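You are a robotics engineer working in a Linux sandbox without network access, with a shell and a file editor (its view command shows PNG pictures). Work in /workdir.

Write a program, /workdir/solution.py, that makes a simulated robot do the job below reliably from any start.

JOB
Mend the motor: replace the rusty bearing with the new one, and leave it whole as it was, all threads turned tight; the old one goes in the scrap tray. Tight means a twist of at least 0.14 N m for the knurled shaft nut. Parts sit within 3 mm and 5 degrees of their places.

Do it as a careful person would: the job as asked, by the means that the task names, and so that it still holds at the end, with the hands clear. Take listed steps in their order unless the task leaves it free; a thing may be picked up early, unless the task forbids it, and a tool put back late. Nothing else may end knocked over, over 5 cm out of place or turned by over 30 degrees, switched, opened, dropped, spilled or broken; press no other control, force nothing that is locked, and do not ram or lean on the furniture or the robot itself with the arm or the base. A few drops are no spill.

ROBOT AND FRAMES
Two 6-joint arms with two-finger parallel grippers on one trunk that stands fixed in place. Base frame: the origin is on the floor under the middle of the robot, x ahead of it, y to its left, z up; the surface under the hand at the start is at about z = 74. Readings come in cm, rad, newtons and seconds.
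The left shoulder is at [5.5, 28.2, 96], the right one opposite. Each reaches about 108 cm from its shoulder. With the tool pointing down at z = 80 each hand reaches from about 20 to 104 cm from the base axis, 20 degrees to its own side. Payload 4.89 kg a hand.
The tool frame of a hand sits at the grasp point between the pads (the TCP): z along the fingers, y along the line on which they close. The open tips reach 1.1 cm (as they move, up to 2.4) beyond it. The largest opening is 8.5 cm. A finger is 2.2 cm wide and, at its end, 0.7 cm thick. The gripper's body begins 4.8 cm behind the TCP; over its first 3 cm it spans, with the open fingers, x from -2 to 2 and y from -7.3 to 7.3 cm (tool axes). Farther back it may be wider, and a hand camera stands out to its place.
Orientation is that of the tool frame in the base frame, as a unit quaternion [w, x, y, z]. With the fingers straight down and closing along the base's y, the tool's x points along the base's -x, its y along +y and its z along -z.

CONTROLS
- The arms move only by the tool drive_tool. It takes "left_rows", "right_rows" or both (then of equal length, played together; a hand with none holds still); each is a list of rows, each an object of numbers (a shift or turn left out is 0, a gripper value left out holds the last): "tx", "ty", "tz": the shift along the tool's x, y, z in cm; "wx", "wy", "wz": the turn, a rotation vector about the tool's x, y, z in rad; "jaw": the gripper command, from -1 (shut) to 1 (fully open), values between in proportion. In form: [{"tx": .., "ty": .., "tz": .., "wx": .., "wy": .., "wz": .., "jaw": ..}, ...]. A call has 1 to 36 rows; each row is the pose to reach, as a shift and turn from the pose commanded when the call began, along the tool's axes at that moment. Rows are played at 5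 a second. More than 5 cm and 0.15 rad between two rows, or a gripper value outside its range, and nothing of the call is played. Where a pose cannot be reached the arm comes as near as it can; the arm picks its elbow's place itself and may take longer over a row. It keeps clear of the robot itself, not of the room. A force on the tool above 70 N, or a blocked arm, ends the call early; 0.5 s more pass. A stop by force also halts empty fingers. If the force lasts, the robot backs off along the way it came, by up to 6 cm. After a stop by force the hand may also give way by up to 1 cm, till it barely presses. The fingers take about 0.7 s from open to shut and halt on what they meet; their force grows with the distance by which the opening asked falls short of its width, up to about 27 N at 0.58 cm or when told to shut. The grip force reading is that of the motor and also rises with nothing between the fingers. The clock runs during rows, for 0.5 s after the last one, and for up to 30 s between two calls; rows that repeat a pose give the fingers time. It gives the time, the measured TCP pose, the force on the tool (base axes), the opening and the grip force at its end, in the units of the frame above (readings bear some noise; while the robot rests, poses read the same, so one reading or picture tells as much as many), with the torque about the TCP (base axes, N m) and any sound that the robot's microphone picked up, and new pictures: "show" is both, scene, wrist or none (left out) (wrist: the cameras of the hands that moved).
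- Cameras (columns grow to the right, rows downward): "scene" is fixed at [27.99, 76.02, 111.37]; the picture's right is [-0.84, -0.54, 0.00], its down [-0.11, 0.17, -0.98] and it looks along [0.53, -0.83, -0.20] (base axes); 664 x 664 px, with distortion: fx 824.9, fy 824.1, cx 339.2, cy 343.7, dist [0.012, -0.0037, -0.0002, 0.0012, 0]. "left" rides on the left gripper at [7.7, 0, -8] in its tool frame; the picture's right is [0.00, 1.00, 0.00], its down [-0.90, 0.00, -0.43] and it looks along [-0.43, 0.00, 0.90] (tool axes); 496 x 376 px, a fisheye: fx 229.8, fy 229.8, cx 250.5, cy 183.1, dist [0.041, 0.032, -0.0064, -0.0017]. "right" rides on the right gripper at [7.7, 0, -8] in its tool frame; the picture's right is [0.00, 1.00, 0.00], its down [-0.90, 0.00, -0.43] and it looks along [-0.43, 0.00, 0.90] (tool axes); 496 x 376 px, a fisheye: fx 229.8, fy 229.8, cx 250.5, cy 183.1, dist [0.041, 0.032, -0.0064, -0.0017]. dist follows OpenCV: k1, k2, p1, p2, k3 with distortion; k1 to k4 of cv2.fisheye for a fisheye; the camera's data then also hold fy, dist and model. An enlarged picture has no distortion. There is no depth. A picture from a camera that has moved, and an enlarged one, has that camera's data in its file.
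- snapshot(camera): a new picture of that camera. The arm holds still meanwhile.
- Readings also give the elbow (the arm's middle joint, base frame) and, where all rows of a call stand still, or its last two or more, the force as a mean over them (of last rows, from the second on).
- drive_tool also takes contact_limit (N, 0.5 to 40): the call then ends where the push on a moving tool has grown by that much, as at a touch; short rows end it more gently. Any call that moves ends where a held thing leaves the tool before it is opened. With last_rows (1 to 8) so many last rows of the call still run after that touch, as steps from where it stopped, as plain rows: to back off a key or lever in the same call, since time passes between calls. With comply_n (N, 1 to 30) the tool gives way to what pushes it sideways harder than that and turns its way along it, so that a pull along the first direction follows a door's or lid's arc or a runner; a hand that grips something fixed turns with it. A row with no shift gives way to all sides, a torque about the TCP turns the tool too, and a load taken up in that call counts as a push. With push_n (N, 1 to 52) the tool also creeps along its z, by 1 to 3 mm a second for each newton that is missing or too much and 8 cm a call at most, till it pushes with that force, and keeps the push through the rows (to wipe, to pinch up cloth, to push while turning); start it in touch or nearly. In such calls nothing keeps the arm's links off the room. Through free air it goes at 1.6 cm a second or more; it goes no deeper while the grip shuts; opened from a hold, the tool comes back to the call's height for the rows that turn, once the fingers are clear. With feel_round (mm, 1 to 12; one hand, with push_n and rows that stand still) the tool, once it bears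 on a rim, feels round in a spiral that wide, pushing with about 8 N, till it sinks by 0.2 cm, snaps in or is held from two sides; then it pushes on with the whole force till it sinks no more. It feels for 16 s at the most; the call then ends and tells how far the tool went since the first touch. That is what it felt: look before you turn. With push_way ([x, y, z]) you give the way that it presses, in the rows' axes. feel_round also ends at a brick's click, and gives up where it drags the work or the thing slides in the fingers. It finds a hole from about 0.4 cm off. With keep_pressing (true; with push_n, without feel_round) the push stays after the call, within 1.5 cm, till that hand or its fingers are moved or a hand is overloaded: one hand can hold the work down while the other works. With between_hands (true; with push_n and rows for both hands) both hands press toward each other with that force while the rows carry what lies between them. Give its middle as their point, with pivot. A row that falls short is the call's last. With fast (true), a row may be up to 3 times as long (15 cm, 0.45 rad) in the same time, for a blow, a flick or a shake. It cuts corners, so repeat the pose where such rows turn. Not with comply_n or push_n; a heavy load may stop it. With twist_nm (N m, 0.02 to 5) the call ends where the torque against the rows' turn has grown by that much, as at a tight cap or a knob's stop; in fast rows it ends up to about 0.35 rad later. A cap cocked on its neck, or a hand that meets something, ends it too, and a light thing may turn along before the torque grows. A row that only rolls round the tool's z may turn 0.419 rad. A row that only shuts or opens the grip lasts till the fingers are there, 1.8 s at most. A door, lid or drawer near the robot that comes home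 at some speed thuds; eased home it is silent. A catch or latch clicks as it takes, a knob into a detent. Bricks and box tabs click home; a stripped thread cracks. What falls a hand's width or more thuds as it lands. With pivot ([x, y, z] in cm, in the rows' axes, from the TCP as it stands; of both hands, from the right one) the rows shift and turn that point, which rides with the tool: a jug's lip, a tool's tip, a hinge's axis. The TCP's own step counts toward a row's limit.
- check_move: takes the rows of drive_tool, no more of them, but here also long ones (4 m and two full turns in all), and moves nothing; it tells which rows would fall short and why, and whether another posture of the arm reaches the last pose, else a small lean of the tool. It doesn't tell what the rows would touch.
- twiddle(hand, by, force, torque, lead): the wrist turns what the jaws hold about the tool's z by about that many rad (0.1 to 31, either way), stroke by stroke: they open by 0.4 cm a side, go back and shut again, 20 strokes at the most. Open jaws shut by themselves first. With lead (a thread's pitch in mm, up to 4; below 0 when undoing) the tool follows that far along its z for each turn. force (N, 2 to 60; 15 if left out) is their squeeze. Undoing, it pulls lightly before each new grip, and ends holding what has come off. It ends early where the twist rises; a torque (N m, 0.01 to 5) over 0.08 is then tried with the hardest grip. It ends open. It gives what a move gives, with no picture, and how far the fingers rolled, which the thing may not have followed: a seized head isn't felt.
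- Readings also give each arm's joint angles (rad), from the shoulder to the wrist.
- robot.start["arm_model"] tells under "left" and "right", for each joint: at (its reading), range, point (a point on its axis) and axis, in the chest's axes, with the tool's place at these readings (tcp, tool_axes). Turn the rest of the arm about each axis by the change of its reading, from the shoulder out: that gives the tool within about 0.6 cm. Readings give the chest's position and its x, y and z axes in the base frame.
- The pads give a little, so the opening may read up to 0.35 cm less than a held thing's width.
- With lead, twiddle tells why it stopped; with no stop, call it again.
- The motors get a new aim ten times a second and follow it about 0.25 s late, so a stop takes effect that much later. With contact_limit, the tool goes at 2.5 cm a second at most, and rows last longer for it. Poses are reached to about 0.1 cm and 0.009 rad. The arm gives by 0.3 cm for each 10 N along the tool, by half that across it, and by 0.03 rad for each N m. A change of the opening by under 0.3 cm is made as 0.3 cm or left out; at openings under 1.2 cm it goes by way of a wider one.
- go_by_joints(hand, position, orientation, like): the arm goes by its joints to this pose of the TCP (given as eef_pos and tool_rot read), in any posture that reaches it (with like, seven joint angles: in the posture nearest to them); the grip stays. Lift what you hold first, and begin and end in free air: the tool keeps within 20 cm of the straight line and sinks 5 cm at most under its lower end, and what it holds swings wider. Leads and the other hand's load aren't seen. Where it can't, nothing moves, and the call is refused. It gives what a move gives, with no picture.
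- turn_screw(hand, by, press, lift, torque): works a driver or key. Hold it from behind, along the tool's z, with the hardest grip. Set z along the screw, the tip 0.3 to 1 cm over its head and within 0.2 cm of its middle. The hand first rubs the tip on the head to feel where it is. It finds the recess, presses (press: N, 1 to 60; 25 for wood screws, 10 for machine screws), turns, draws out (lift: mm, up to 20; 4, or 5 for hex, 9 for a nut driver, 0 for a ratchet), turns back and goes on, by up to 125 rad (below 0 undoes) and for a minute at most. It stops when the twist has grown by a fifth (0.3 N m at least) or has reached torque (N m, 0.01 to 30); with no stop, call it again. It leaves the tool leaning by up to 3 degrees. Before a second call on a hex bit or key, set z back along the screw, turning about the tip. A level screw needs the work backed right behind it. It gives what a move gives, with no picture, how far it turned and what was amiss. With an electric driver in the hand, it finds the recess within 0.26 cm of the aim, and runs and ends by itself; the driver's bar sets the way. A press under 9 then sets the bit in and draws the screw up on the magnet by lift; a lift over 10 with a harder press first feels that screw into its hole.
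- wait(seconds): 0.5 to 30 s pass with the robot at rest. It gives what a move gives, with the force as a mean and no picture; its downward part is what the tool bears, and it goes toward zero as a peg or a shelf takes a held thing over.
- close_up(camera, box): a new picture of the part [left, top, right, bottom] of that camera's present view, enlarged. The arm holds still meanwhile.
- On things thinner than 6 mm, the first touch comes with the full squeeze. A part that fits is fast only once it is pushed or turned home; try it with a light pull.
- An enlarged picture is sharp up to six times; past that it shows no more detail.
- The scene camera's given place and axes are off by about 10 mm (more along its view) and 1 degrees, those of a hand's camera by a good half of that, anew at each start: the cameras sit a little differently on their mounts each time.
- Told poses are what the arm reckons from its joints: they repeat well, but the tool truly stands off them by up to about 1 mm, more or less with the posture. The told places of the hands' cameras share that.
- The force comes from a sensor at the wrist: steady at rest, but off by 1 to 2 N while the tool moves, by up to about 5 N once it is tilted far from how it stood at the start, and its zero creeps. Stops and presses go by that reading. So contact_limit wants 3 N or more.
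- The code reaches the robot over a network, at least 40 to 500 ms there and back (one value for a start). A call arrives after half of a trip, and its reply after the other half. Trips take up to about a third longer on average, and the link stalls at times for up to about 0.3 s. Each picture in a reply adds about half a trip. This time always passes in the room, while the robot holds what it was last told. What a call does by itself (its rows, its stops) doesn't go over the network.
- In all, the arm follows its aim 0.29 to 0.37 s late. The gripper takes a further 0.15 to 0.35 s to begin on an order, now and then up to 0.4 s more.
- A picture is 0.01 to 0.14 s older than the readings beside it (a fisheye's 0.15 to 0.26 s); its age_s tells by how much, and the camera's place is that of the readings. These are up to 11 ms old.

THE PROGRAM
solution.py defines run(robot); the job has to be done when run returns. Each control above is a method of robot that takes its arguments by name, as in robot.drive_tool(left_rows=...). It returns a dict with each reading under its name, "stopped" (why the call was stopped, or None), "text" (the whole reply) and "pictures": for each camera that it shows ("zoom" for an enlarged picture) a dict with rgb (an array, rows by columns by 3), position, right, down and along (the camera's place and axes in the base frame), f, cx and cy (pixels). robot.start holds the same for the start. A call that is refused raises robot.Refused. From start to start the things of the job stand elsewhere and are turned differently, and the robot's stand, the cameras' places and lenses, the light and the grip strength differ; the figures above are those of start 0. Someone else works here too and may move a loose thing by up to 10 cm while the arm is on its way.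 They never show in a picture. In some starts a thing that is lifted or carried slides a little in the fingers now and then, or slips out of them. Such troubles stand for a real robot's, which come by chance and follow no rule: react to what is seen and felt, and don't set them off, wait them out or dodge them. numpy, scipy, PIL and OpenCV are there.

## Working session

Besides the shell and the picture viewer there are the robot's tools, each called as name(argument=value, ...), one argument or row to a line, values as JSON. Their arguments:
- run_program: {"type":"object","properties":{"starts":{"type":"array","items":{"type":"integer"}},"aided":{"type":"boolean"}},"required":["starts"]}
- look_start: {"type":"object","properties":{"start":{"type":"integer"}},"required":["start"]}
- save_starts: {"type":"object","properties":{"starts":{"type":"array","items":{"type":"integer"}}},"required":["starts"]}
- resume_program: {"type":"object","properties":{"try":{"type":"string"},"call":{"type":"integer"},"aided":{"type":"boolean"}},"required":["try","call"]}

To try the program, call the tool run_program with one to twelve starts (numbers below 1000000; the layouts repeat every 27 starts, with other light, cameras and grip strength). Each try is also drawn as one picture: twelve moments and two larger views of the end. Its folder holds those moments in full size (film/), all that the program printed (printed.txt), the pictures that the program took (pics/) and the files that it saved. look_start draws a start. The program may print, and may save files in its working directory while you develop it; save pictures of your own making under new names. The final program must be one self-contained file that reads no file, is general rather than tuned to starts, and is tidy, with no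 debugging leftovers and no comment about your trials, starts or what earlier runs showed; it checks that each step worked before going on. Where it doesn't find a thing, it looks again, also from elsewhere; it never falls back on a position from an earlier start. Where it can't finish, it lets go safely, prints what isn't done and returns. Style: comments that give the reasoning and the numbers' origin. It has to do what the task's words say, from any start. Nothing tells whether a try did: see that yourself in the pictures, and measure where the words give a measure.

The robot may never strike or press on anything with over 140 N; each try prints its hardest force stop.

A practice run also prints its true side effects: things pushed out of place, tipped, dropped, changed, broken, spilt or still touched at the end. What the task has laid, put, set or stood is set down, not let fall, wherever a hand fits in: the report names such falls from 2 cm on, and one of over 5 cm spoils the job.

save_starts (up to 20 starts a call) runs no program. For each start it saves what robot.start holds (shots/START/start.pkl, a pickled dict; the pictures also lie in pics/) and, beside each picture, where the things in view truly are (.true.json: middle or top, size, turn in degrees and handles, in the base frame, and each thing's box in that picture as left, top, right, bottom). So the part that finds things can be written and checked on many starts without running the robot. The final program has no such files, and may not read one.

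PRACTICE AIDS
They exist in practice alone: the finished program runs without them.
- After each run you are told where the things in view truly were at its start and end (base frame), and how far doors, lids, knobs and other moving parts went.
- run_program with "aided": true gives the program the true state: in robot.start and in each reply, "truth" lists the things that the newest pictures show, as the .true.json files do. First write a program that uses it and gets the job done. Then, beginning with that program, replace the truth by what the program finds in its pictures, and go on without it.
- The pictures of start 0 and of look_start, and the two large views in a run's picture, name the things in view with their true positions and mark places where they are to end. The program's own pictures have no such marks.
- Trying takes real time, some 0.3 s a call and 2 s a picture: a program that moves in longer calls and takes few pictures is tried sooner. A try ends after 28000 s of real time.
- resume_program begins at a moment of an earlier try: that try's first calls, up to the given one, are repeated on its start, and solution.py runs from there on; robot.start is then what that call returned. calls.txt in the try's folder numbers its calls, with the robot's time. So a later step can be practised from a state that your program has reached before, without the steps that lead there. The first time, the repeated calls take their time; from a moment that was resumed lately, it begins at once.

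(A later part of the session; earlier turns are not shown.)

run_program(
  starts=[166,167,168,169,170,171,172,173,174,175,176,177],
  aided=true,
)

```text
start 166: the program ran to its end; ended at 773 s after 364 calls; force stops 0; side effects: mend nut on the floor; picture: runs/023_start166/film.png
truly, at the start (base frame, cm): new bearing middle [81.5, 19.4, 74.5], turned -77.0 degrees; motor bell middle [85.5, 7.5, 80.0], turned -90.0 degrees; long propeller middle [85.5, 7.5, 82.4], turned -90.0 degrees; knurled shaft nut middle [85.5, 7.5, 83.7], turned -90.0 degrees; spinner cap middle [85.5, 7.5, 85.6], turned -90.0 degrees; mend scrap top [74.7, -13.4, 74.4], turned 159.0 degrees; scrap tray middle [74.7, -13.4, 75.4], turned 159.0 degrees
truly, at the end (base frame, cm): motor bell middle [85.5, 7.5, 80.0], turned -90.0 degrees; long propeller middle [85.6, 7.5, 82.4], turned -90.0 degrees; spinner cap middle [80.9, -3.1, 75.1], turned -90.0 degrees; rusty bearing middle [74.9, -14.0, 74.9], turned -67.0 degrees; mend scrap top [74.7, -13.4, 74.4], turned 159.0 degrees; round cell middle [69.5, -46.5, 78.1], turned 90.0 degrees; round cell middle [69.5, -51.5, 78.1], turned 90.0 degrees; round cell middle [69.5, -56.5, 78.1], turned 90.0 degrees; round cell middle [74.5, -46.5, 78.1], turned 90.0 degrees; round cell middle [74.5, -51.5, 78.1], turned 90.0 degrees; round cell middle [69.5, -61.5, 78.1], turned 90.0 degrees; cell holder middle [72.0, -54.0, 75.1], turned -90.0 degrees; round cell middle [74.5, -56.5, 78.1], turned 90.0 degrees; round cell middle [74.5, -61.5, 78.1], turned 90.0 degrees; red tape gun middle [64.9, 67.2, 76.9], turned 5.0 degrees
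truly, parts that move: brown carton back top flap turns from 90 (shut) to 0 (open) degrees: 0 at the start, 0 to 0 on the way, 0 at the end; brown carton right wall turns from 90 (shut) to 0 (open) degrees: 2 at the start, 2 to 2 on the way, 2 at the end; brown carton right top flap turns from 90 (shut) to 0 (open) degrees: -0 at the start, -0 to -0 on the way, -0 at the end
Trying again: the rusty bearing slipped out of the fingers.
Trying again: the shaft nut slipped out of the fingers.
Giving up: the shaft nut is nowhere to be seen within reach. Not done: put on the shaft nut; put on the spinner cap; set the propeller as it was
calls 364 clock 773.1 real 1233

start 167: the program ran to its end; ended at 664 s after 338 calls; force stops 0; side effects: none; picture: runs/023_start167/film.png
truly, at the start (base frame, cm): new bearing middle [90.0, 9.2, 74.5], turned -20.0 degrees; motor bell middle [85.5, 22.5, 80.0], turned -90.0 degrees; long propeller middle [85.5, 22.5, 82.4], turned -90.0 degrees; knurled shaft nut middle [85.5, 22.5, 83.7], turned -90.0 degrees; spinner cap middle [85.5, 22.5, 85.6], turned -90.0 degrees; mend scrap top [85.5, -7.5, 74.4], turned -90.0 degrees; round cell middle [69.5, -31.5, 78.1], turned 90.0 degrees; round cell middle [74.5, -31.5, 78.1], turned 90.0 degrees; round cell middle [69.5, -36.5, 78.1], turned 90.0 degrees
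truly, at the end (base frame, cm): new bearing middle [85.5, 22.5, 80.7], turned -23.0 degrees; motor bell middle [85.5, 22.6, 80.0], turned -90.0 degrees; long propeller middle [85.4, 22.5, 82.4], turned -90.0 degrees; knurled shaft nut middle [85.5, 22.5, 83.7], turned -114.0 degrees; spinner cap middle [85.5, 22.5, 85.6], turned -106.0 degrees; rusty bearing middle [85.9, -5.4, 74.9], turned -91.0 degrees; mend scrap top [85.5, -7.5, 74.4], turned -90.0 degrees; round cell middle [69.5, -41.5, 78.1], turned 90.0 degrees; round cell middle [69.5, -46.5, 78.1], turned 90.0 degrees; round cell middle [69.5, -36.5, 78.1], turned 90.0 degrees; round cell middle [69.5, -31.5, 78.1], turned 90.0 degrees; round cell middle [74.5, -41.5, 78.1], turned 90.0 degrees; round cell middle [74.5, -46.5, 78.1], turned 90.0 degrees; round cell middle [74.5, -36.5, 78.1], turned 90.0 degrees; cell holder middle [72.0, -39.0, 75.1], turned -90.0 degrees; round cell middle [74.5, -31.5, 78.1], turned 90.0 degrees
calls 338 clock 664.4 real 937

start 168: the program ran to its end; ended at 622 s after 316 calls; force stops 0; side effects: none; picture: runs/023_start168/film.png
truly, at the start (base frame, cm): new bearing middle [71.7, 7.3, 74.5], turned -154.0 degrees; motor bell middle [80.5, 7.5, 80.0], turned -90.0 degrees; long propeller middle [80.5, 7.5, 82.4], turned -90.0 degrees; knurled shaft nut middle [80.5, 7.5, 83.7], turned -90.0 degrees; spinner cap middle [80.5, 7.5, 85.6], turned -90.0 degrees; mend scrap top [72.4, -16.0, 74.4], turned -142.0 degrees; scrap tray middle [72.4, -16.0, 75.4], turned -142.0 degrees; round cell middle [64.5, -46.5, 78.1], turned 90.0 degrees
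truly, at the end (base frame, cm): new bearing middle [80.5, 7.5, 80.7], turned -158.0 degrees; motor bell middle [80.5, 7.5, 80.0], turned -90.0 degrees; long propeller middle [80.4, 7.5, 82.4], turned -90.0 degrees; knurled shaft nut middle [80.5, 7.5, 83.7], turned -114.0 degrees; spinner cap middle [80.5, 7.5, 85.6], turned -90.0 degrees; rusty bearing middle [72.4, -17.0, 74.9], turned -90.0 degrees; mend scrap top [72.4, -16.0, 74.4], turned -142.0 degrees; round cell middle [64.5, -46.5, 78.1], turned 90.0 degrees; round cell middle [64.5, -51.5, 78.1], turned 90.0 degrees; round cell middle [69.5, -46.5, 78.1], turned 90.0 degrees; round cell middle [64.5, -56.5, 78.1], turned 90.0 degrees; round cell middle [69.5, -51.5, 78.1], turned 90.0 degrees; round cell middle [69.5, -56.5, 78.1], turned 90.0 degrees; round cell middle [64.5, -61.5, 78.1], turned 90.0 degrees; cell holder middle [67.0, -54.0, 75.1], turned -90.0 degrees; round cell middle [69.5, -61.5, 78.1], turned 90.0 degrees
calls 316 clock 621.5 real 930

start 169: the program ran to its end; ended at 769 s after 324 calls; force stops 0; side effects: none; picture: runs/023_start169/film.png
truly, at the start (base frame, cm): new bearing middle [67.1, 14.4, 74.5], turned -168.0 degrees; motor bell middle [75.5, 7.5, 80.0], turned -90.0 degrees; long propeller middle [75.5, 7.5, 82.4], turned -90.0 degrees; knurled shaft nut middle [75.5, 7.5, 83.7], turned -90.0 degrees; spinner cap middle [75.5, 7.5, 85.6], turned -90.0 degrees; mend scrap top [65.5, -14.2, 74.4], turned -33.0 degrees; scrap tray middle [65.5, -14.2, 75.4], turned -33.0 degrees; round cell middle [59.5, -46.5, 78.1], turned 90.0 degrees; round cell middle [64.5, -46.5, 78.1], turned 90.0 degrees
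truly, at the end (base frame, cm): new bearing middle [75.5, 7.5, 80.7], turned -157.0 degrees; motor bell middle [75.5, 7.5, 80.0], turned -90.0 degrees; long propeller middle [75.4, 7.5, 82.4], turned -91.0 degrees; knurled shaft nut middle [75.5, 7.5, 83.7], turned -113.0 degrees; spinner cap middle [75.5, 7.5, 85.6], turned -91.0 degrees; rusty bearing middle [66.0, -14.5, 74.9], turned -90.0 degrees; mend scrap top [65.5, -14.2, 74.4], turned -33.0 degrees; round cell middle [59.5, -46.5, 78.1], turned 90.0 degrees; round cell middle [59.5, -51.5, 78.1], turned 90.0 degrees; round cell middle [64.5, -46.5, 78.1], turned 90.0 degrees; round cell middle [59.5, -56.5, 78.1], turned 90.0 degrees; round cell middle [64.5, -51.5, 78.1], turned 90.0 degrees; round cell middle [64.5, -56.5, 78.1], turned 90.0 degrees; cell holder middle [62.0, -54.0, 75.1], turned -90.0 degrees; round cell middle [59.5, -61.5, 78.1], turned 90.0 degrees; round cell middle [64.5, -61.5, 78.1], turned 90.0 degrees
calls 324 clock 768.7 real 980

start 170: the program ran to its end; ended at 770 s after 318 calls; force stops 0; side effects: none; picture: runs/023_start170/film.png
truly, at the start (base frame, cm): new bearing middle [82.9, 2.9, 74.5], turned 73.0 degrees; motor bell middle [80.5, 12.5, 80.0], turned -90.0 degrees; long propeller middle [80.5, 12.5, 82.4], turned -90.0 degrees; knurled shaft nut middle [80.5, 12.5, 83.7], turned -90.0 degrees; spinner cap middle [80.5, 12.5, 85.6], turned -90.0 degrees; mend scrap top [80.5, -17.5, 74.4], turned -90.0 degrees; round cell middle [64.5, -41.5, 78.1], turned 90.0 degrees; round cell middle [69.5, -41.5, 78.1], turned 90.0 degrees; round cell middle [64.5, -46.5, 78.1], turned 90.0 degrees
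truly, at the end (base frame, cm): new bearing middle [80.5, 12.5, 80.7], turned 67.0 degrees; motor bell middle [80.5, 12.5, 80.0], turned -90.0 degrees; long propeller middle [80.4, 12.5, 82.4], turned -90.0 degrees; knurled shaft nut middle [80.5, 12.5, 83.7], turned -113.0 degrees; spinner cap middle [80.5, 12.5, 85.6], turned -90.0 degrees; rusty bearing middle [80.8, -15.9, 74.9], turned -76.0 degrees; mend scrap top [80.5, -17.5, 74.4], turned -90.0 degrees; round cell middle [64.5, -41.5, 78.1], turned 90.0 degrees; round cell middle [64.5, -46.5, 78.1], turned 90.0 degrees; round cell middle [64.5, -51.5, 78.1], turned 90.0 degrees; round cell middle [69.5, -41.5, 78.1], turned 90.0 degrees; round cell middle [69.5, -46.5, 78.1], turned 90.0 degrees; round cell middle [64.5, -56.5, 78.1], turned 90.0 degrees; round cell middle [69.5, -51.5, 78.1], turned 90.0 degrees; cell holder middle [67.0, -49.0, 75.1], turned -90.0 degrees; round cell middle [69.5, -56.5, 78.1], turned 90.0 degrees
calls 318 clock 769.9 real 987

start 171: the program ran to its end; ended at 728 s after 312 calls; force stops 0; side effects: none; picture: runs/023_start171/film.png
truly, at the start (base frame, cm): new bearing middle [77.5, 6.6, 74.5], turned 63.0 degrees; motor bell middle [90.5, 17.5, 80.0], turned -90.0 degrees; long propeller middle [90.5, 17.5, 82.4], turned -90.0 degrees; knurled shaft nut middle [90.5, 17.5, 83.7], turned -90.0 degrees; spinner cap middle [90.5, 17.5, 85.6], turned -90.0 degrees; mend scrap top [90.5, -12.5, 74.4], turned -90.0 degrees; round cell middle [74.5, -36.5, 78.1], turned 90.0 degrees; round cell middle [79.5, -36.5, 78.1], turned 90.0 degrees; round cell middle [74.5, -41.5, 78.1], turned 90.0 degrees
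truly, at the end (base frame, cm): new bearing middle [90.5, 17.5, 80.7], turned 67.0 degrees; motor bell middle [90.5, 17.5, 80.0], turned -90.0 degrees; long propeller middle [90.5, 17.5, 82.4], turned -90.0 degrees; knurled shaft nut middle [90.5, 17.5, 83.7], turned -109.0 degrees; spinner cap middle [90.5, 17.5, 85.6], turned -90.0 degrees; rusty bearing middle [90.5, -11.6, 74.9], turned -105.0 degrees; mend scrap top [90.5, -12.5, 74.4], turned -90.0 degrees; round cell middle [74.5, -41.5, 78.1], turned 90.0 degrees; round cell middle [74.5, -46.5, 78.1], turned 90.0 degrees; round cell middle [74.5, -36.5, 78.1], turned 90.0 degrees; round cell middle [74.5, -51.5, 78.1], turned 90.0 degrees; round cell middle [79.5, -41.5, 78.1], turned 90.0 degrees; round cell middle [79.5, -46.5, 78.1], turned 90.0 degrees; round cell middle [79.5, -36.5, 78.1], turned 90.0 degrees; cell holder middle [77.0, -44.0, 75.1], turned -90.0 degrees; round cell middle [79.5, -51.5, 78.1], turned 90.0 degrees
calls 312 clock 728.1 real 994

start 172: the program ran to its end; ended at 627 s after 316 calls; force stops 0; side effects: none; picture: runs/023_start172/film.png
truly, at the start (base frame, cm): new bearing middle [76.5, 3.2, 74.5], turned -2.0 degrees; motor bell middle [80.5, 12.5, 80.0], turned -90.0 degrees; long propeller middle [80.5, 12.5, 82.4], turned -90.0 degrees; knurled shaft nut middle [80.5, 12.5, 83.7], turned -90.0 degrees; spinner cap middle [80.5, 12.5, 85.6], turned -90.0 degrees; mend scrap top [80.5, -17.5, 74.4], turned -90.0 degrees; round cell middle [64.5, -41.5, 78.1], turned 90.0 degrees; round cell middle [69.5, -41.5, 78.1], turned 90.0 degrees; scrap tray middle [80.5, -17.5, 75.4], turned -90.0 degrees; round cell middle [64.5, -46.5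, 78.1], turned 90.0 degrees; round cell middle [69.5, -46.5, 78.1], turned 90.0 degrees; round cell middle [64.5, -51.5, 78.1], turned 90.0 degrees; round cell middle [69.5, -51.5, 78.1], turned 90.0 degrees; cell holder middle [67.0, -49.0, 75.1], turned -90.0 degrees; link frame middle [80.5, -49.0, 74.8], turned -90.0 degrees; round cell middle [64.5, -56.5, 78.1], turned 90.0 degrees
truly, at the end (base frame, cm): new bearing middle [80.5, 12.5, 80.7], turned 22.0 degrees; motor bell middle [80.5, 12.5, 80.0], turned -90.0 degrees; long propeller middle [80.5, 12.6, 82.4], turned -90.0 degrees; knurled shaft nut middle [80.5, 12.5, 83.7], turned -114.0 degrees; spinner cap middle [80.5, 12.5, 85.6], turned -90.0 degrees; rusty bearing middle [80.4, -16.5, 74.9], turned -80.0 degrees; mend scrap top [80.5, -17.5, 74.4], turned -90.0 degrees; round cell middle [64.5, -41.5, 78.1], turned 90.0 degrees; round cell middle [64.5, -46.5, 78.1], turned 90.0 degrees; round cell middle [64.5, -51.5, 78.1], turned 90.0 degrees; round cell middle [69.5, -41.5, 78.1], turned 90.0 degrees; round cell middle [69.5, -46.5, 78.1], turned 90.0 degrees; round cell middle [64.5, -56.5, 78.1], turned 90.0 degrees; round cell middle [69.5, -51.5, 78.1], turned 90.0 degrees; cell holder middle [67.0, -49.0, 75.1], turned -90.0 degrees; round cell middle [69.5, -56.5, 78.1], turned 90.0 degrees
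calls 316 clock 626.6 real 920

start 173: the program ran to its end; ended at 708 s after 327 calls; force stops 0; side effects: none; picture: runs/023_start173/film.png
truly, at the start (base frame, cm): new bearing middle [68.0, -12.3, 74.5], turned -164.0 degrees; motor bell middle [80.5, 7.5, 80.0], turned -90.0 degrees; long propeller middle [80.5, 7.5, 82.4], turned -90.0 degrees; knurled shaft nut middle [80.5, 7.5, 83.7], turned -90.0 degrees; spinner cap middle [80.5, 7.5, 85.6], turned -90.0 degrees; mend scrap top [80.5, -22.5, 74.4], turned -90.0 degrees; motor leaflet middle [97.2, 14.8, 88.2], turned -95.0 degrees; round cell middle [64.5, -46.5, 78.1], turned 90.0 degrees; round cell middle [69.5, -46.5, 78.1], turned 90.0 degrees; scrap tray middle [80.5, -22.5, 75.4], turned -90.0 degrees; round cell middle [64.5, -51.5, 78.1], turned 90.0 degrees; round cell middle [69.5, -51.5, 78.1], turned 90.0 degrees
truly, at the end (base frame, cm): new bearing middle [80.5, 7.5, 80.7], turned -157.0 degrees; motor bell middle [80.5, 7.5, 80.0], turned -90.0 degrees; long propeller middle [80.5, 7.5, 82.4], turned -90.0 degrees; knurled shaft nut middle [80.5, 7.5, 83.7], turned -114.0 degrees; spinner cap middle [80.5, 7.5, 85.6], turned -90.0 degrees; rusty bearing middle [81.1, -21.0, 74.9], turned -118.0 degrees; mend scrap top [80.5, -22.5, 74.4], turned -90.0 degrees; round cell middle [64.5, -46.5, 78.1], turned 90.0 degrees; round cell middle [64.5, -51.5, 78.1], turned 90.0 degrees; round cell middle [69.5, -46.5, 78.1], turned 90.0 degrees; round cell middle [64.5, -56.5, 78.1], turned 90.0 degrees; round cell middle [69.5, -51.5, 78.1], turned 90.0 degrees; round cell middle [69.5, -56.5, 78.1], turned 90.0 degrees; round cell middle [64.5, -61.5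, 78.1], turned 90.0 degrees; cell holder middle [67.0, -54.0, 75.1], turned -90.0 degrees; round cell middle [69.5, -61.5, 78.1], turned 90.0 degrees
Trying again: the motor bell slipped out of the fingers.
calls 327 clock 708.3 real 928

start 174: the program ran to its end; ended at 737 s after 327 calls; force stops 0; side effects: none; picture: runs/023_start174/film.png
truly, at the start (base frame, cm): new bearing middle [80.2, 19.9, 74.5], turned 141.0 degrees; motor bell middle [85.5, 7.5, 80.0], turned -90.0 degrees; long propeller middle [85.5, 7.5, 82.4], turned -90.0 degrees; knurled shaft nut middle [85.5, 7.5, 83.7], turned -90.0 degrees; spinner cap middle [85.5, 7.5, 85.6], turned -90.0 degrees; mend scrap top [85.5, -22.5, 74.4], turned -90.0 degrees; red tape gun middle [64.9, 67.2, 76.9], turned 5.0 degrees; round cell middle [69.5, -46.5, 78.1], turned 90.0 degrees
truly, at the end (base frame, cm): new bearing middle [85.5, 7.5, 80.7], turned 140.0 degrees; motor bell middle [85.5, 7.5, 80.0], turned -91.0 degrees; long propeller middle [85.5, 7.5, 82.4], turned -90.0 degrees; knurled shaft nut middle [85.5, 7.5, 83.7], turned -113.0 degrees; spinner cap middle [85.5, 7.5, 85.6], turned -89.0 degrees; rusty bearing middle [84.9, -21.6, 74.9], turned -119.0 degrees; mend scrap top [85.5, -22.5, 74.4], turned -90.0 degrees; round cell middle [69.5, -46.5, 78.1], turned 90.0 degrees; round cell middle [69.5, -51.5, 78.1], turned 90.0 degrees; round cell middle [69.5, -56.5, 78.1], turned 90.0 degrees; round cell middle [74.5, -46.5, 78.1], turned 90.0 degrees; round cell middle [74.5, -51.5, 78.1], turned 90.0 degrees; round cell middle [69.5, -61.5, 78.1], turned 90.0 degrees; cell holder middle [72.0, -54.0, 75.1], turned -90.0 degrees; round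 cell middle [74.5, -56.5, 78.1], turned 90.0 degrees; round cell middle [74.5, -61.5, 78.1], turned 90.0 degrees
calls 327 clock 737.1 real 967

start 175: the program ran to its end; ended at 735 s after 372 calls; force stops 0; side effects: none; picture: runs/023_start175/film.png
truly, at the start (base frame, cm): new bearing middle [78.6, -22.7, 74.5], turned 118.0 degrees; motor bell middle [85.5, 7.5, 80.0], turned -90.0 degrees; long propeller middle [85.5, 7.5, 82.4], turned -90.0 degrees; knurled shaft nut middle [85.5, 7.5, 83.7], turned -90.0 degrees; spinner cap middle [85.5, 7.5, 85.6], turned -90.0 degrees; mend scrap top [87.2, -7.5, 74.4], turned -178.0 degrees; round cell middle [69.5, -46.5, 78.1], turned 90.0 degrees; round cell middle [74.5, -46.5, 78.1], turned 90.0 degrees; round cell middle [69.5, -51.5, 78.1], turned 90.0 degrees; round cell middle [74.5, -51.5, 78.1], turned 90.0 degrees; round cell middle [69.5, -56.5, 78.1], turned 90.0 degrees
truly, at the end (base frame, cm): new bearing middle [85.5, 7.5, 80.7], turned 113.0 degrees; motor bell middle [85.5, 7.5, 80.0], turned -91.0 degrees; long propeller middle [85.4, 7.5, 82.4], turned -90.0 degrees; knurled shaft nut middle [85.5, 7.5, 83.7], turned -113.0 degrees; spinner cap middle [85.5, 7.5, 85.6], turned -90.0 degrees; rusty bearing middle [85.5, -7.4, 74.9], turned -90.0 degrees; mend scrap top [87.2, -7.5, 74.4], turned -178.0 degrees; round cell middle [69.5, -46.5, 78.1], turned 90.0 degrees; round cell middle [69.5, -51.5, 78.1], turned 90.0 degrees; round cell middle [69.5, -56.5, 78.1], turned 90.0 degrees; round cell middle [74.5, -46.5, 78.1], turned 90.0 degrees; round cell middle [74.5, -51.5, 78.1], turned 90.0 degrees; round cell middle [69.5, -61.5, 78.1], turned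 90.0 degrees; cell holder middle [72.0, -54.0, 75.1], turned -90.0 degrees; round cell middle [74.5, -56.5, 78.1], turned 90.0 degrees; round cell middle [74.5, -61.5, 78.1], turned 90.0 degrees
Trying again: the fingers met something on their way to the new bearing.
calls 372 clock 734.7 real 1004

start 176: the program ran to its end; ended at 701 s after 320 calls; force stops 0; side effects: none; picture: runs/023_start176/film.png
truly, at the start (base frame, cm): new bearing middle [67.5, -4.1, 74.5], turned 143.0 degrees; motor bell middle [80.5, 17.5, 80.0], turned -90.0 degrees; long propeller middle [80.5, 17.5, 82.4], turned -90.0 degrees; knurled shaft nut middle [80.5, 17.5, 83.7], turned -90.0 degrees; spinner cap middle [80.5, 17.5, 85.6], turned -90.0 degrees; mend scrap top [70.8, 7.9, 74.4], turned -162.0 degrees; round cell middle [64.5, -36.5, 78.1], turned 90.0 degrees; round cell middle [69.5, -36.5, 78.1], turned 90.0 degrees; round cell middle [64.5, -41.5, 78.1], turned 90.0 degrees
truly, at the end (base frame, cm): new bearing middle [80.5, 17.5, 80.7], turned 157.0 degrees; motor bell middle [80.5, 17.5, 80.0], turned -90.0 degrees; long propeller middle [80.5, 17.5, 82.4], turned -90.0 degrees; knurled shaft nut middle [80.5, 17.5, 83.7], turned -114.0 degrees; spinner cap middle [80.5, 17.5, 85.6], turned -91.0 degrees; rusty bearing middle [70.7, 7.6, 74.9], turned -90.0 degrees; mend scrap top [70.8, 7.9, 74.4], turned -162.0 degrees; round cell middle [64.5, -41.5, 78.1], turned 90.0 degrees; round cell middle [64.5, -46.5, 78.1], turned 90.0 degrees; round cell middle [64.5, -36.5, 78.1], turned 90.0 degrees; round cell middle [64.5, -51.5, 78.1], turned 90.0 degrees; round cell middle [69.5, -41.5, 78.1], turned 90.0 degrees; round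 cell middle [69.5, -46.5, 78.1], turned 90.0 degrees; round cell middle [69.5, -36.5, 78.1], turned 90.0 degrees; cell holder middle [67.0, -44.0, 75.1], turned -90.0 degrees; round cell middle [69.5, -51.5, 78.1], turned 90.0 degrees
calls 320 clock 700.5 real 957

start 177: the program ran to its end; ended at 687 s after 337 calls; force stops 0; side effects: none; picture: runs/023_start177/film.png
truly, at the start (base frame, cm): new bearing middle [85.5, 6.9, 74.5], turned -27.0 degrees; motor bell middle [90.5, 17.5, 80.0], turned -90.0 degrees; long propeller middle [90.5, 17.5, 82.4], turned -90.0 degrees; knurled shaft nut middle [90.5, 17.5, 83.7], turned -90.0 degrees; spinner cap middle [90.5, 17.5, 85.6], turned -90.0 degrees; mend scrap top [90.5, -12.5, 74.4], turned -90.0 degrees; round cell middle [74.5, -36.5, 78.1], turned 90.0 degrees; round cell middle [79.5, -36.5, 78.1], turned 90.0 degrees; round cell middle [74.5, -41.5, 78.1], turned 90.0 degrees; round cell middle [79.5, -41.5, 78.1], turned 90.0 degrees; scrap tray middle [90.5, -12.5, 75.4], turned -90.0 degrees; round cell middle [74.5, -46.5, 78.1], turned 90.0 degrees
truly, at the end (base frame, cm): new bearing middle [90.5, 17.5, 80.7], turned -23.0 degrees; motor bell middle [90.6, 17.5, 80.0], turned -90.0 degrees; long propeller middle [90.5, 17.5, 82.4], turned -90.0 degrees; knurled shaft nut middle [90.5, 17.5, 83.7], turned -114.0 degrees; spinner cap middle [90.5, 17.5, 85.6], turned -90.0 degrees; rusty bearing middle [91.0, -11.5, 74.9], turned -104.0 degrees; mend scrap top [90.5, -12.5, 74.4], turned -90.0 degrees; round cell middle [74.5, -41.5, 78.1], turned 90.0 degrees; round cell middle [74.5, -46.5, 78.1], turned 90.0 degrees; round cell middle [74.5, -36.5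, 78.1], turned 90.0 degrees; round cell middle [74.5, -51.5, 78.1], turned 90.0 degrees; round cell middle [79.5, -41.5, 78.1], turned 90.0 degrees; round cell middle [79.5, -46.5, 78.1], turned 90.0 degrees; round cell middle [79.5, -36.5, 78.1], turned 90.0 degrees; cell holder middle [77.0, -44.0, 75.1], turned -90.0 degrees; round cell middle [79.5, -51.5, 78.1], turned 90.0 degrees
Trying again: the fingers met something on their way to the new bearing.
calls 337 clock 686.5 real 915
```

```bash
cd /workdir; grep -n "Trying again" runs/023_start166/log.txt; n=$(grep -n "shaft nut slipped" runs/023_start166/log.txt | head -1 | cut -d: -f1); sed -n "$((n-25)),$((n+25))p" runs/023_start166/log.txt | cut -c1-230
```

```text
223:>>>> Trying again: the rusty bearing slipped out of the fingers.
341:>>>> Trying again: the shaft nut slipped out of the fingers.
218 [437] l pick/close_on/grip  n1  p[76.52 16.44 76.65] a[-1.4  0.  -0. ] f[-0.  0.  1.] t0.01 w2.6 g39.4 
219 [440] l put_on/mount/travel  n13  p[85.56  7.61 90.  ] a[-1.57  0.    0.01] f[-1.  0. -0.] t0.01 w2.6 g39.0 
220 l mount/check_load/close_up close_up 
      fit propeller n19 q0.75 [85.54  7.62 88.  ] lean 1
   # check_load 0.6s True held [ 0.   -0.01  2.6 ] mid [85.54  7.62 88.  ] lean 1 yaw -90.0 ERR [0.04 0.02 0.  ] ttilt 1 tyaw -90.0
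221 [442] l put_on/mount  n2  p[85.58  7.5  89.97] a[-1.57  0.01 -0.01] f[-1.  0.  0.] t0.0 w2.6 g39.1 
222 [444] l put_on/mount  n2 {'contact_limit': 4} p[85.48  7.46 88.35] a[-1.58  0.01 -0.  ] f[-0. -0.  0.] t0.01 w2.6 g38.5 
223 [452] l put_on/mount/press_home  n4 {'push_n': 8, 'feel_round': 4} p[85.6   7.5  84.46] a[-1.58  0.01  0.  ] f[-2.  0.  1.] t0.01 w2.6 g39.0 stopped in row 4 (left hand): it sank and bears again, or is held from
224 [453] l press_home/release/grip  n1  p[85.61  7.5  84.35] a[-1.58  0.01  0.  ] f[-1.  0.  0.] t0.01 w3.75 g0.1 
225 [458] l inspect/look_at/travel  n18  p[85.58  7.52 92.09] a[-0.01  0.    0.  ] f[-0.  0.  0.] t-0.01 w3.75 g0.0 
226 [460] l inspect/look_at/grip  n1  p[85.58  7.52 92.09] a[-0.01  0.    0.  ] f[-1.  0. -0.] t-0.01 w4.07 g0.1 
227 l inspect/look_at/close_up close_up 
      fit propeller n53 q0.80 [85.57  7.52 82.52] lean 0
   # inspect 1.6s propeller mid [85.57  7.52 82.52] lean 0 yaw -90.5 ERR [-0.03  0.02  0.12] ttilt 0 tyaw -90.0
>>>> Done: put on the propeller
228 [464] l inspect/look_at/travel  n10  p[76.48  1.55 81.43] a[-0.  0.  0.] f[-0.  0.  0.] t0.01 w4.07 g0.0 
229 [466] l inspect/look_at/grip  n1  p[76.48  1.55 81.42] a[-0.  0.  0.] f[-0.  0.  1.] t0.01 w4.37 g0.1 
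230 l inspect/look_at/close_up close_up 
      fit shaft nut n2 q0.84 [76.49  1.49 74.71] lean 0
   # inspect 0.8s shaft nut mid [76.47  1.5  74.74] lean 0 yaw 112.7 ERR [0.07 0.   0.04] ttilt 0 tyaw -112.0
   # plan_grasp 0.0s [76.47  1.5  76.84] [-0.  0.  0.] (np.float64(3.0), np.float64(4.4))
231 [467] l take/pick/travel  n2  p[76.55  1.47 81.31] a[-0.  0.  0.] f[-0.  0.  0.] t0.01 w4.37 g0.1 
232 [470] l put_on/take/pick  n3 {'contact_limit': 5} p[76.43  1.51 76.86] a[ 0.01 -0.01 -0.  ] f[-0.  1.  1.] t0.0 w4.37 g0.0 
233 [472] l pick/close_on/grip  n1  p[76.43  1.51 76.86] a[ 0.01 -0.   -0.  ] f[-0.  0.  1.] t0.0 w2.76 g32.4 
234 [474] l put_on/mount/travel  n12  p[81.45  4.87 89.86] a[ 0.01 -0.   -0.  ] f[-1.  0.  1.] t0.0 w1.89 g0.0 stopped in row 8 (left hand): the held thing left the tool; the comman
>>>> Trying again: the shaft nut slipped out of the fingers.
235 [476] l recover wait n0 {'seconds': 1} p[81.46  4.88 89.86] a[ 0.01 -0.   -0.  ] f[-1.  0.  0.] t-0.01 w1.89 g0.0  HEARD: thud, thud
236 [477] l recover/grip  n1  p[81.46  4.88 89.86] a[ 0.01 -0.   -0.  ] f[-1.  0.  0.] t0.0 w4.37 g0.0 
>>>> Looking for the shaft nut.
237 [479] l search/overview/travel  n4  p[78.44  4.88 93.02] a[-0.  0.  0.] f[-0.  0.  0.] t0.01 w4.37 g0.0 
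238 [480] l search/overview/grip  n1  p[78.44  4.88 93.01] a[-0.  0.  0.] f[-0.  0.  0.] t0.01 w8.51 g0.1 
239 l search/overview/snapshot snapshot 
   # learn 0.2s tray (array([ 75., -14.,   0.]), -20) true [([74.7, -13.4, 75.4], 159.0)]
240 l locate/search/close_up close_up 
      fit shaft nut n1 q0.16 [85.54  7.52 83.74] lean 0
   # suspects 0.0s [[96.5, 25.0, 75.3], [97.0, 28.0, 75.3], [80.5, -34.5, 75.3], [76.5, -35.0, 75.3], [99.0, -7.5, 75.3], [91.5, 8.5, 75.3]]
241 l search/sightings/close_up close_up 
      fit shaft nut n2 q0.14 [97.13 24.57 75.26] lean 178
      fit shaft nut n118 q0.23 [95.67 22.17 75.9 ] lean 90
      fit shaft nut n118 q0.32 [87.17 19.24 85.73] lean 48
242 l search/sightings/close_up close_up 
      fit shaft nut n2 q0.11 [98.26 29.08 75.27] lean 5
      fit shaft nut n118 q0.36 [97.97 25.73 75.66] lean 89
243 l search/sightings/close_up close_up 
      fit shaft nut n2 q0.03 [ 78.9  -33.45  75.33] lean 172
      fit shaft nut n118 q0.09 [ 81.55 -33.51  75.73] lean 155
244 l search/sightings/close_up close_up 
      fit shaft nut n2 q0.04 [ 76.55 -33.55  75.26] lean 172
      fit shaft nut n118 q0.07 [ 75.39 -33.06  75.64] lean 160
245 l search/sightings/close_up close_up 
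      fit shaft nut n2 q0.00 
```

```bash
cd /workdir; for s in 175 177; do n=$(grep -n "met something" runs/023_start$s/log.txt | head -1 | cut -d: -f1); sed -n "$((n-14)),$((n+14))p" runs/023_start$s/log.txt | cut -c1-230; echo; done; python dev/summ.py 023
```

```text
198 [391] r park/set_down/lower  n14 {'contact_limit': 3} p[74.99 -9.   76.66] a[ 0.  0. -0.] f[ 0. -0.  0.] t0.0 w2.58 g24.6 stopped in row 7 (right hand): the force on the tool changed by as muc
199 [392] r set_down/release/grip  n1  p[74.99 -9.   76.66] a[ 0.  0. -0.] f[-0. -0.  0.] t0.0 w3.84 g0.0 
200 [398] r use/withdraw/travel  n24  p[ 59.74 -28.97  94.56] a[ 0.  0. -0.] f[-1.  1. -1.] t-0.01 w3.84 g0.0 
201 [401] r use/withdraw/travel  n15  p[ 49.91 -41.9  104.05] a[-0.01 -0.01 -0.  ] f[ 0.  1. -1.] t-0.01 w3.84 g0.0 
202 [408] l inspect/look_at/travel  n24  p[71.95 -3.31 84.59] a[ 0. -0.  0.] f[-0.  0. -0.] t-0.01 w8.53 g0.1 
203 [409] l inspect/look_at/travel  n5  p[74.92 -9.07 81.05] a[-0.01  0.01  0.  ] f[-0.  0. -0.] t-0.01 w8.53 g0.0 
204 l inspect/look_at/close_up close_up 
      fit new bearing n1 q0.86 [73.52 -7.53 74.5 ] lean 1
   # inspect 1.0s new bearing mid [73.52 -7.54 74.53] lean 0 yaw -0.1 ERR [ 2.12 -2.54  0.03] ttilt 0 tyaw 109.0
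   # plan_grasp 0.0s [73.52 -7.54 76.58] [-0.  0.  0.] (np.float64(2.8), np.float64(4.199999999999999))
205 [411] l take/pick/grip  n1  p[74.92 -9.07 81.06] a[-0.01  0.01  0.  ] f[ 0.  0. -0.] t0.0 w4.22 g0.0 
206 [412] l take/pick/travel  n2  p[73.52 -7.48 81.03] a[ 0. -0.  0.] f[ 0. -0. -0.] t0.01 w4.22 g0.0 
207 [415] l put_on/take/pick  n3 {'contact_limit': 5} p[73.51 -7.51 77.26] a[ 0.   -0.   -0.01] f[-0.  0.  1.] t0.01 w4.22 g0.7 stopped in row 3 (left hand): the force on the tool changed by as much
208 [416] l put_on/take/pick  n3  p[73.51 -7.53 81.1 ] a[ 0. -0.  0.] f[-0.  0. -1.] t-0.02 w4.22 g0.0 
>>>> Trying again: the fingers met something on their way to the new bearing.
209 [417] l inspect/look_at/travel  n2  p[73.5  -7.52 80.98] a[ 0. -0.  0.] f[ 0. -0. -0.] t0.0 w4.22 g0.0 
210 l inspect/look_at/close_up close_up 
      fit new bearing n1 q0.03 [71.73 -6.86 74.67] lean 1
      fit new bearing n71 q0.20 [71.96 -5.94 75.3 ] lean 51
   # inspect 1.5s new bearing None true [71.4, -5.0, 74.5] tilt 0
>>>> Looking for the new bearing.
211 [421] l search/overview/travel  n8  p[70.58 -7.52 93.02] a[-0.01  0.    0.  ] f[ 0.  0. -0.] t-0.01 w4.22 g0.0 
212 [423] l search/overview/grip  n1  p[70.58 -7.52 93.02] a[-0.01  0.01  0.  ] f[0. 0. 0.] t-0.01 w8.53 g0.1 
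213 l search/overview/snapshot snapshot 
   # learn 0.2s tray (array([86.5, -7.5,  0. ]), 5) true [([87.2, -7.5, 75.4], -178.0)]
   # suspects 0.0s [[71.0, -5.0, 75.3], [96.0, 22.0, 75.3], [97.0, -14.0, 75.3], [97.0, -7.5, 75.3], [97.0, -10.0, 75.3], [80.5, 22.5, 75.3]]
214 l search/sightings/close_up close_up 
      fit new bearing n1 q0.82 [71.37 -5.09 74.43] lean 1
215 [427] l inspect/look_at/travel  n8  p[71.4  -5.11 80.92] a[-0.   -0.   -0.01] f[0. 0. 0.] t0.01 w8.53 g0.0 

   # learn 0.2s tray (array([ 91. , -12.5,   0. ]), 5) true [([90.5, -12.5, 75.4], -90.0)]
169 l scrap/close_up close_up 
      fit rusty bearing n1 q0.75 [ 91.05 -11.45  74.9 ] lean 0
>>>> Done: put the rusty bearing in the tray
170 [340] l inspect/look_at/travel  n15  p[85.5   6.82 80.98] a[-0.  0.  0.] f[0. 1. 0.] t0.01 w8.53 g0.0 
171 l inspect/look_at/close_up close_up 
      fit new bearing n1 q0.27 [86.42  4.96 74.16] lean 7
      fit new bearing n71 q0.84 [86.23  4.81 74.52] lean 1
   # inspect 2.1s new bearing mid [86.25  4.81 74.5 ] lean 0 yaw 0.1 ERR [-1.15  3.51  0.  ] ttilt 0 tyaw -32.0
   # plan_grasp 0.0s [86.25  4.81 76.55] [-0.  0.  0.] (np.float64(2.8), np.float64(4.199999999999999))
172 [343] l take/pick/grip  n1  p[85.5   6.83 80.99] a[-0.  0.  0.] f[-0.  1. -0.] t0.02 w4.24 g0.1 
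173 [344] l take/pick/travel  n2  p[86.2   4.82 81.01] a[-0.  0.  0.] f[0. 0. 0.] t0.02 w4.24 g0.0 
174 [346] l put_on/take/pick  n3 {'contact_limit': 5} p[86.33  4.82 77.23] a[-0.  0.  0.] f[0. 1. 1.] t0.01 w4.24 g0.1 stopped in row 3 (left hand): the force on the tool changed by as much
175 [348] l put_on/take/pick  n3  p[86.2   4.83 81.04] a[-0.  0.  0.] f[1. 0. 0.] t0.02 w4.24 g0.1 
>>>> Trying again: the fingers met something on their way to the new bearing.
176 [350] l inspect/look_at/travel  n2  p[86.33  4.79 81.  ] a[-0.  0.  0.] f[0. 0. 0.] t0.03 w4.24 g0.0 
177 l inspect/look_at/close_up close_up 
      fit new bearing n1 q0.04 [86.9   3.01 74.59] lean 1
      fit new bearing n71 q0.07 [86.14  3.04 75.83] lean 70
   # inspect 1.7s new bearing None true [87.4, 1.3, 74.5] tilt 0
>>>> Looking for the new bearing.
178 [353] l search/overview/travel  n8  p[83.23  4.79 93.02] a[-0.  0.  0.] f[1. 0. 0.] t0.01 w4.24 g0.1 
179 [355] l search/overview/grip  n1  p[83.23  4.79 93.01] a[-0.  0.  0.] f[1. 0. 0.] t0.02 w8.53 g0.0 
180 l search/overview/snapshot snapshot 
   # learn 0.2s tray (array([ 90.5, -12. ,   0. ]), 5) true [([90.5, -12.5, 75.4], -90.0)]
181 l locate/search/close_up close_up 
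      fit new bearing n1 q0.04 [90.47 17.48 80.49] lean 0
   # suspects 0.0s [[87.5, 1.5, 75.2], [103.0, 36.0, 75.2], [103.0, 29.0, 75.2], [102.5, -2.5, 75.2], [99.5, 26.0, 75.2], [81.0, 11.5, 75.2]]
182 l search/sightings/close_up close_up 

023_start166 cali: q0.21 e[0.04 0.03 0.09] insp: q0.47 e[0.09 0.06 0.12] chec: q0.73 e[0.07 0.08 0.06] cpu3.0 f3 tw[] ['74.03'] 
     >>>> Looking for the new bearing.
     160 [315] l scrap/set_down/travel  n17  p[81.71 -0.32 86.95] a[-0.01  0.   -0.01] f[-0. -0.  0.] t0.02 w1.68 g0.1 stopped in row 8 (left hand): the held thing left the to
     >>>> Trying again: the rusty bearing slipped out of the fingers.
     >>>> Looking for the rusty bearing.
     >>>> Trying again: the shaft nut slipped out of the fingers.
     235 [476] l recover wait n0 {'seconds': 1} p[81.46  4.88 89.86] a[ 0.01 -0.   -0.  ] f[-1.  0.  0.] t-0.01 w1.89 g0.0  HEARD: thud, thud
     >>>> Looking for the shaft nut.
     # inspect 2.7s shaft nut None true [100.3, 5.4, 0.7] tilt 0
     # inspect 3.0s shaft nut None true [100.3, 5.4, 0.7] tilt 0
     # calibrate 1.8s None true [100.3, 5.4, 0.7] tilt 0 fix [0. 0. 0.] [0. 0. 0.]
     # inspect 2.3s shaft nut None true [100.3, 5.4, 0.7] tilt 0
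     >>>> Giving up: the shaft nut is nowhere to be seen within reach. Not done: put on the shaft nut; put on the spinner cap; set the propeller as it was
023_start167 cali: q0.90 e[0.03 0.05 0.01] insp: q0.59 e[0.07 0.06 0.13] chec: q0.74 e[0.1  0.06 0.13] cpu5.8 f17 tw[0.32] ['73.93'] snap
     >>>> Looking for the new bearing.
023_start168 cali: q0.90 e[0.02 0.01 0.  ] insp: q0.70 e[0.09 0.05 0.12] chec: q0.74 e[0.12 0.08 0.13] cpu1.9 f4 tw[0.27] ['73.94'] snap
     >>>> Looking for the new bearing.
023_start169 cali: q0.90 e[0.05 0.04 0.03] insp: q0.60 e[0.11 0.08 0.13] chec: q0.71 e[0.12 0.09 0.14] cpu1.9 f5 tw[0.32] ['73.97'] snap
     >>>> Looking for the new bearing.
023_start170 cali: q0.90 e[0.01 0.03 0.07] insp: q0.71 e[0.07 0.07 0.09] chec: q0.74 e[0.12 0.06 0.13] cpu1.9 f13 tw[0.37] ['74.02'] snap
     >>>> Looking for the new bearing.
023_start171 cali: q0.90 e[0.03 0.05 0.02] insp: q0.65 e[0.08 0.08 0.11] chec: q0.74 e[0.11 0.1  0.19] cpu5.8 f5 tw[0.25] ['73.96'] snap
     >>>> Looking for the new bearing.
023_start172 cali: q0.90 e[0.01 0.1  0.07] insp: q0.67 e[0.05 0.2  0.07] chec: q0.74 e[0.07 0.17 0.1 ] cpu1.9 f4 tw[0.33] ['74.01'] snap
     >>>> Looking for the new bearing.
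023_start173 cali: q0.86 e[0.02 0.06 0.03] insp: q0.68 e[0.05 0.1  0.07] chec: q0.70 e[0.07 0.11 0.09] cpu5.9 f4 tw[0.46] ['73.98'] snap
     >>>> Looking for the new bearing.
     >>>> Trying again: the motor bell slipped out of the fingers.
     >>>> Looking for the motor bell.
023_start174 cali: q0.90 e[0.06 0.07 0.06] insp: q0.66 e[0.1  0.11 0.07] chec: q0.74 e[0.11 0.15 0.06] cpu5.8 f4 tw[0.29] ['74.00'] snap
     >>>> Looking for the new bearing.
023_start175 cali: q0.86 e[0.08 0.05 0.08] insp: q0.20 e[2.12 2.54 0.08] chec: q0.74 e[0.13 0.12 0.12] cpu5.8 f6 tw[0.29] ['74.02'] snap
     >>>> Looking for the new bearing.
     # inspect 1.0s new bearing mid [73.52 -7.54 74.53] lean 0 yaw -0.1 ERR [ 2.12 -2.54  0.03] ttilt 0 tyaw 109.0
     >>>> Trying again: the fingers met something on their way to the new bearing.
     # inspect 1.5s new bearing None true [71.4, -5.0, 74.5] tilt 0
     >>>> Looking for the new bearing.
023_start176 cali: q0.88 e[0.14 0.13 0.02] insp: q0.02 e[0.25 0.16 0.12] chec: q0.67 e[0.15 0.25 0.13] cpu5.8 f11 tw[0.36] ['73.97'] snap
     >>>> Looking for the new bearing.
     # inspect 1.8s new bearing None true [67.6, -12.4, 74.5] tilt 1
023_start177 cali: q0.90 e[0.03 0.02 0.05] insp: q0.07 e[1.15 3.51 0.07] chec: q0.70 e[0.08 0.09 0.15] cpu5.7 f5 tw[0.44] ['74.00'] snap
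     >>>> Looking for the new bearing.
     # inspect 2.1s new bearing mid [86.25  4.81 74.5 ] lean 0 yaw 0.1 ERR [-1.15  3.51  0.  ] ttilt 0 tyaw -32.0
     >>>> Trying again: the fingers met something on their way to the new bearing.
     # inspect 1.7s new bearing None true [87.4, 1.3, 74.5] tilt 0
     >>>> Looking for the new bearing.
```

```bash
cd /workdir; ls runs/023_start166 runs/023_start166/film; grep -n "inspect.*shaft nut\|calibrate" runs/023_start166/log.txt | cut -c1-200; tail -12 runs/023_start166/log.txt | cut -c1-200; grep -n "find_leaflet" runs/023_start166/log.txt | cut -c1-200
```

```text
runs/023_start166:
calls.txt
film
film.png
log.txt
pics
printed.txt
solution.py
views.pkl

runs/023_start166/film:
00_0s.png
01_38s.png
02_65s.png
03_100s.png
04_129s.png
05_186s.png
06_233s.png
07_326s.png
08_405s.png
09_557s.png
10_662s.png
11_773s.png
29:21 [40] l get_bearings/calibrate/travel  n6  p[81.15 15.34 98.67] a[0. 0. 0.] f[ 0. -1.  1.] t0.0 w8.49 g0.1 
30:22 l get_bearings/calibrate/close_up close_up 
32:23 [43] l get_bearings/calibrate/travel  n9  p[81.04 -0.62 98.7 ] a[ 0.  0. -0.] f[-0.  0. -0.] t0.0 w8.49 g0.0 
33:24 l get_bearings/calibrate/close_up close_up 
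35:25 [47] l get_bearings/calibrate/travel  n15  p[86.2   6.32 92.73] a[1.44 0.   0.  ] f[-0. -0.  1.] t0.02 w8.49 g0.0 
36:26 l get_bearings/calibrate/close_up close_up 
38:27 [53] l get_bearings/calibrate/travel  n24  p[86.05  8.19 92.69] a[-1.21  0.   -0.  ] f[-0. -0. -0.] t0.01 w8.49 g0.1 
39:28 [55] l get_bearings/calibrate/travel  n3  p[85.97  8.36 92.67] a[-1.45  0.   -0.  ] f[ 0.  0. -0.] t0.0 w8.49 g0.0 
40:29 l get_bearings/calibrate/close_up close_up 
42:30 [59] l get_bearings/calibrate/travel  n14  p[85.22  7.29 92.72] a[-0.  0. -0.] f[-0. -0.  0.] t0.0 w8.49 g0.1 
43:31 l get_bearings/calibrate/close_up close_up 
45:   # calibrate 1.4s mid [85.54  7.53 85.69] lean 0 yaw 0.0 ERR [0.04 0.03 0.09] ttilt 0 tyaw -90.0 fix [ 0.17 -0.19 -1.06] [-0.27 -0.03 -0.32]
99:   # inspect 0.7s shaft nut mid [85.54  7.52 83.77] lean 0 yaw -0.0 ERR [0.04 0.02 0.07] ttilt 0 tyaw -90.0
164:   # inspect 0.7s shaft nut mid [76.47  1.51 74.74] lean 0 yaw 112.7 ERR [0.07 0.01 0.04] ttilt 0 tyaw -112.0
335:   # inspect 0.8s shaft nut mid [76.47  1.5  74.74] lean 0 yaw 112.7 ERR [0.07 0.   0.04] ttilt 0 tyaw -112.0
629:   # inspect 2.7s shaft nut None true [100.3, 5.4, 0.7] tilt 0
663:   # inspect 3.0s shaft nut None true [100.3, 5.4, 0.7] tilt 0
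699:345 [733] r inspect/calibrate/travel  n6  p[87.5  -7.49 88.91] a[-0.  0.  0.] f[-0. -1.  0.] t-0.06 w8.51 g0.0 
700:346 r inspect/calibrate/close_up close_up 
702:347 [736] r inspect/calibrate/travel  n8  p[ 92.78 -20.55  88.85] a[-0.  0. -0.] f[-0. -0.  1.] t-0.04 w8.51 g0.0 
703:348 r inspect/calibrate/close_up close_up 
705:349 [740] r inspect/calibrate/travel  n15  p[ 92.   -15.53  82.88] a[1.45 0.   0.  ] f[-0. -1.  1.] t-0.02 w8.51 g0.1 
706:350 r inspect/calibrate/close_up close_up 
708:351 [746] r inspect/calibrate/travel  n24  p[ 90.35 -14.42  93.99] a[-1.11 -0.01 -0.  ] f[-0. -0.  0.] t-0.04 w8.51 g0.0 
709:352 [748] r inspect/calibrate/travel  n6  p[ 90.09 -14.39  88.26] a[-1.44  0.    0.01] f[-0. -0.  1.] t-0.03 w8.51 g0.0 
710:353 r inspect/calibrate/close_up close_up 
712:354 [753] r inspect/calibrate/travel  n17  p[ 91.14 -14.66  82.9 ] a[-0.  0. -0.] f[-0. -1.  1.] t-0.03 w8.51 g0.2 
713:355 r inspect/calibrate/close_up close_up 
715:   # calibrate 1.8s None true [100.3, 5.4, 0.7] tilt 0 fix [0. 0. 0.] [0. 0. 0.]
716:   # inspect 2.3s shaft nut None true [100.3, 5.4, 0.7] tilt 0
      fit shaft nut n2 q0.02 [82.22 -2.22 75.41] lean 4
      fit shaft nut n118 q0.11 [83.98 -1.76 75.19] lean 26
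362 r search/sightings/close_up close_up 
      fit shaft nut n2 q0.03 [92.97 -9.21 75.28] lean 179
      fit shaft nut n118 q0.10 [ 94.34 -10.54  75.95] lean 108
      fit shaft nut n118 q0.32 [ 91.3  -13.91  77.65] lean 125
363 r search/sightings/close_up close_up 
      fit shaft nut n2 q0.02 [ 98.11 -12.22  75.32] lean 1
      fit shaft nut n118 q0.10 [ 94.81 -10.71  75.8 ] lean 73
      fit shaft nut n118 q0.18 [ 93.57 -12.43  78.21] lean 107
>>>> Giving up: the shaft nut is nowhere to be seen within reach. Not done: put on the shaft nut; put on the spinner cap; set the propeller as it was
364 [773] r clear_hands/withdraw/travel  n15  p[ 49.98 -41.98 103.92] a[ 0. -0.  0.] f[-0. -0.  0.] t-0.02 w8.51 g0.1 
12:   # find_leaflet 0.0s (array([95.24, 12.05,  0.  ]), -8) true [([102.9, 12.0, 88.2], -98.0)]
59:   # find_leaflet 0.0s (array([95.29, 12.21,  0.  ]), -8) true [([102.9, 12.0, 88.2], -98.0)]
```

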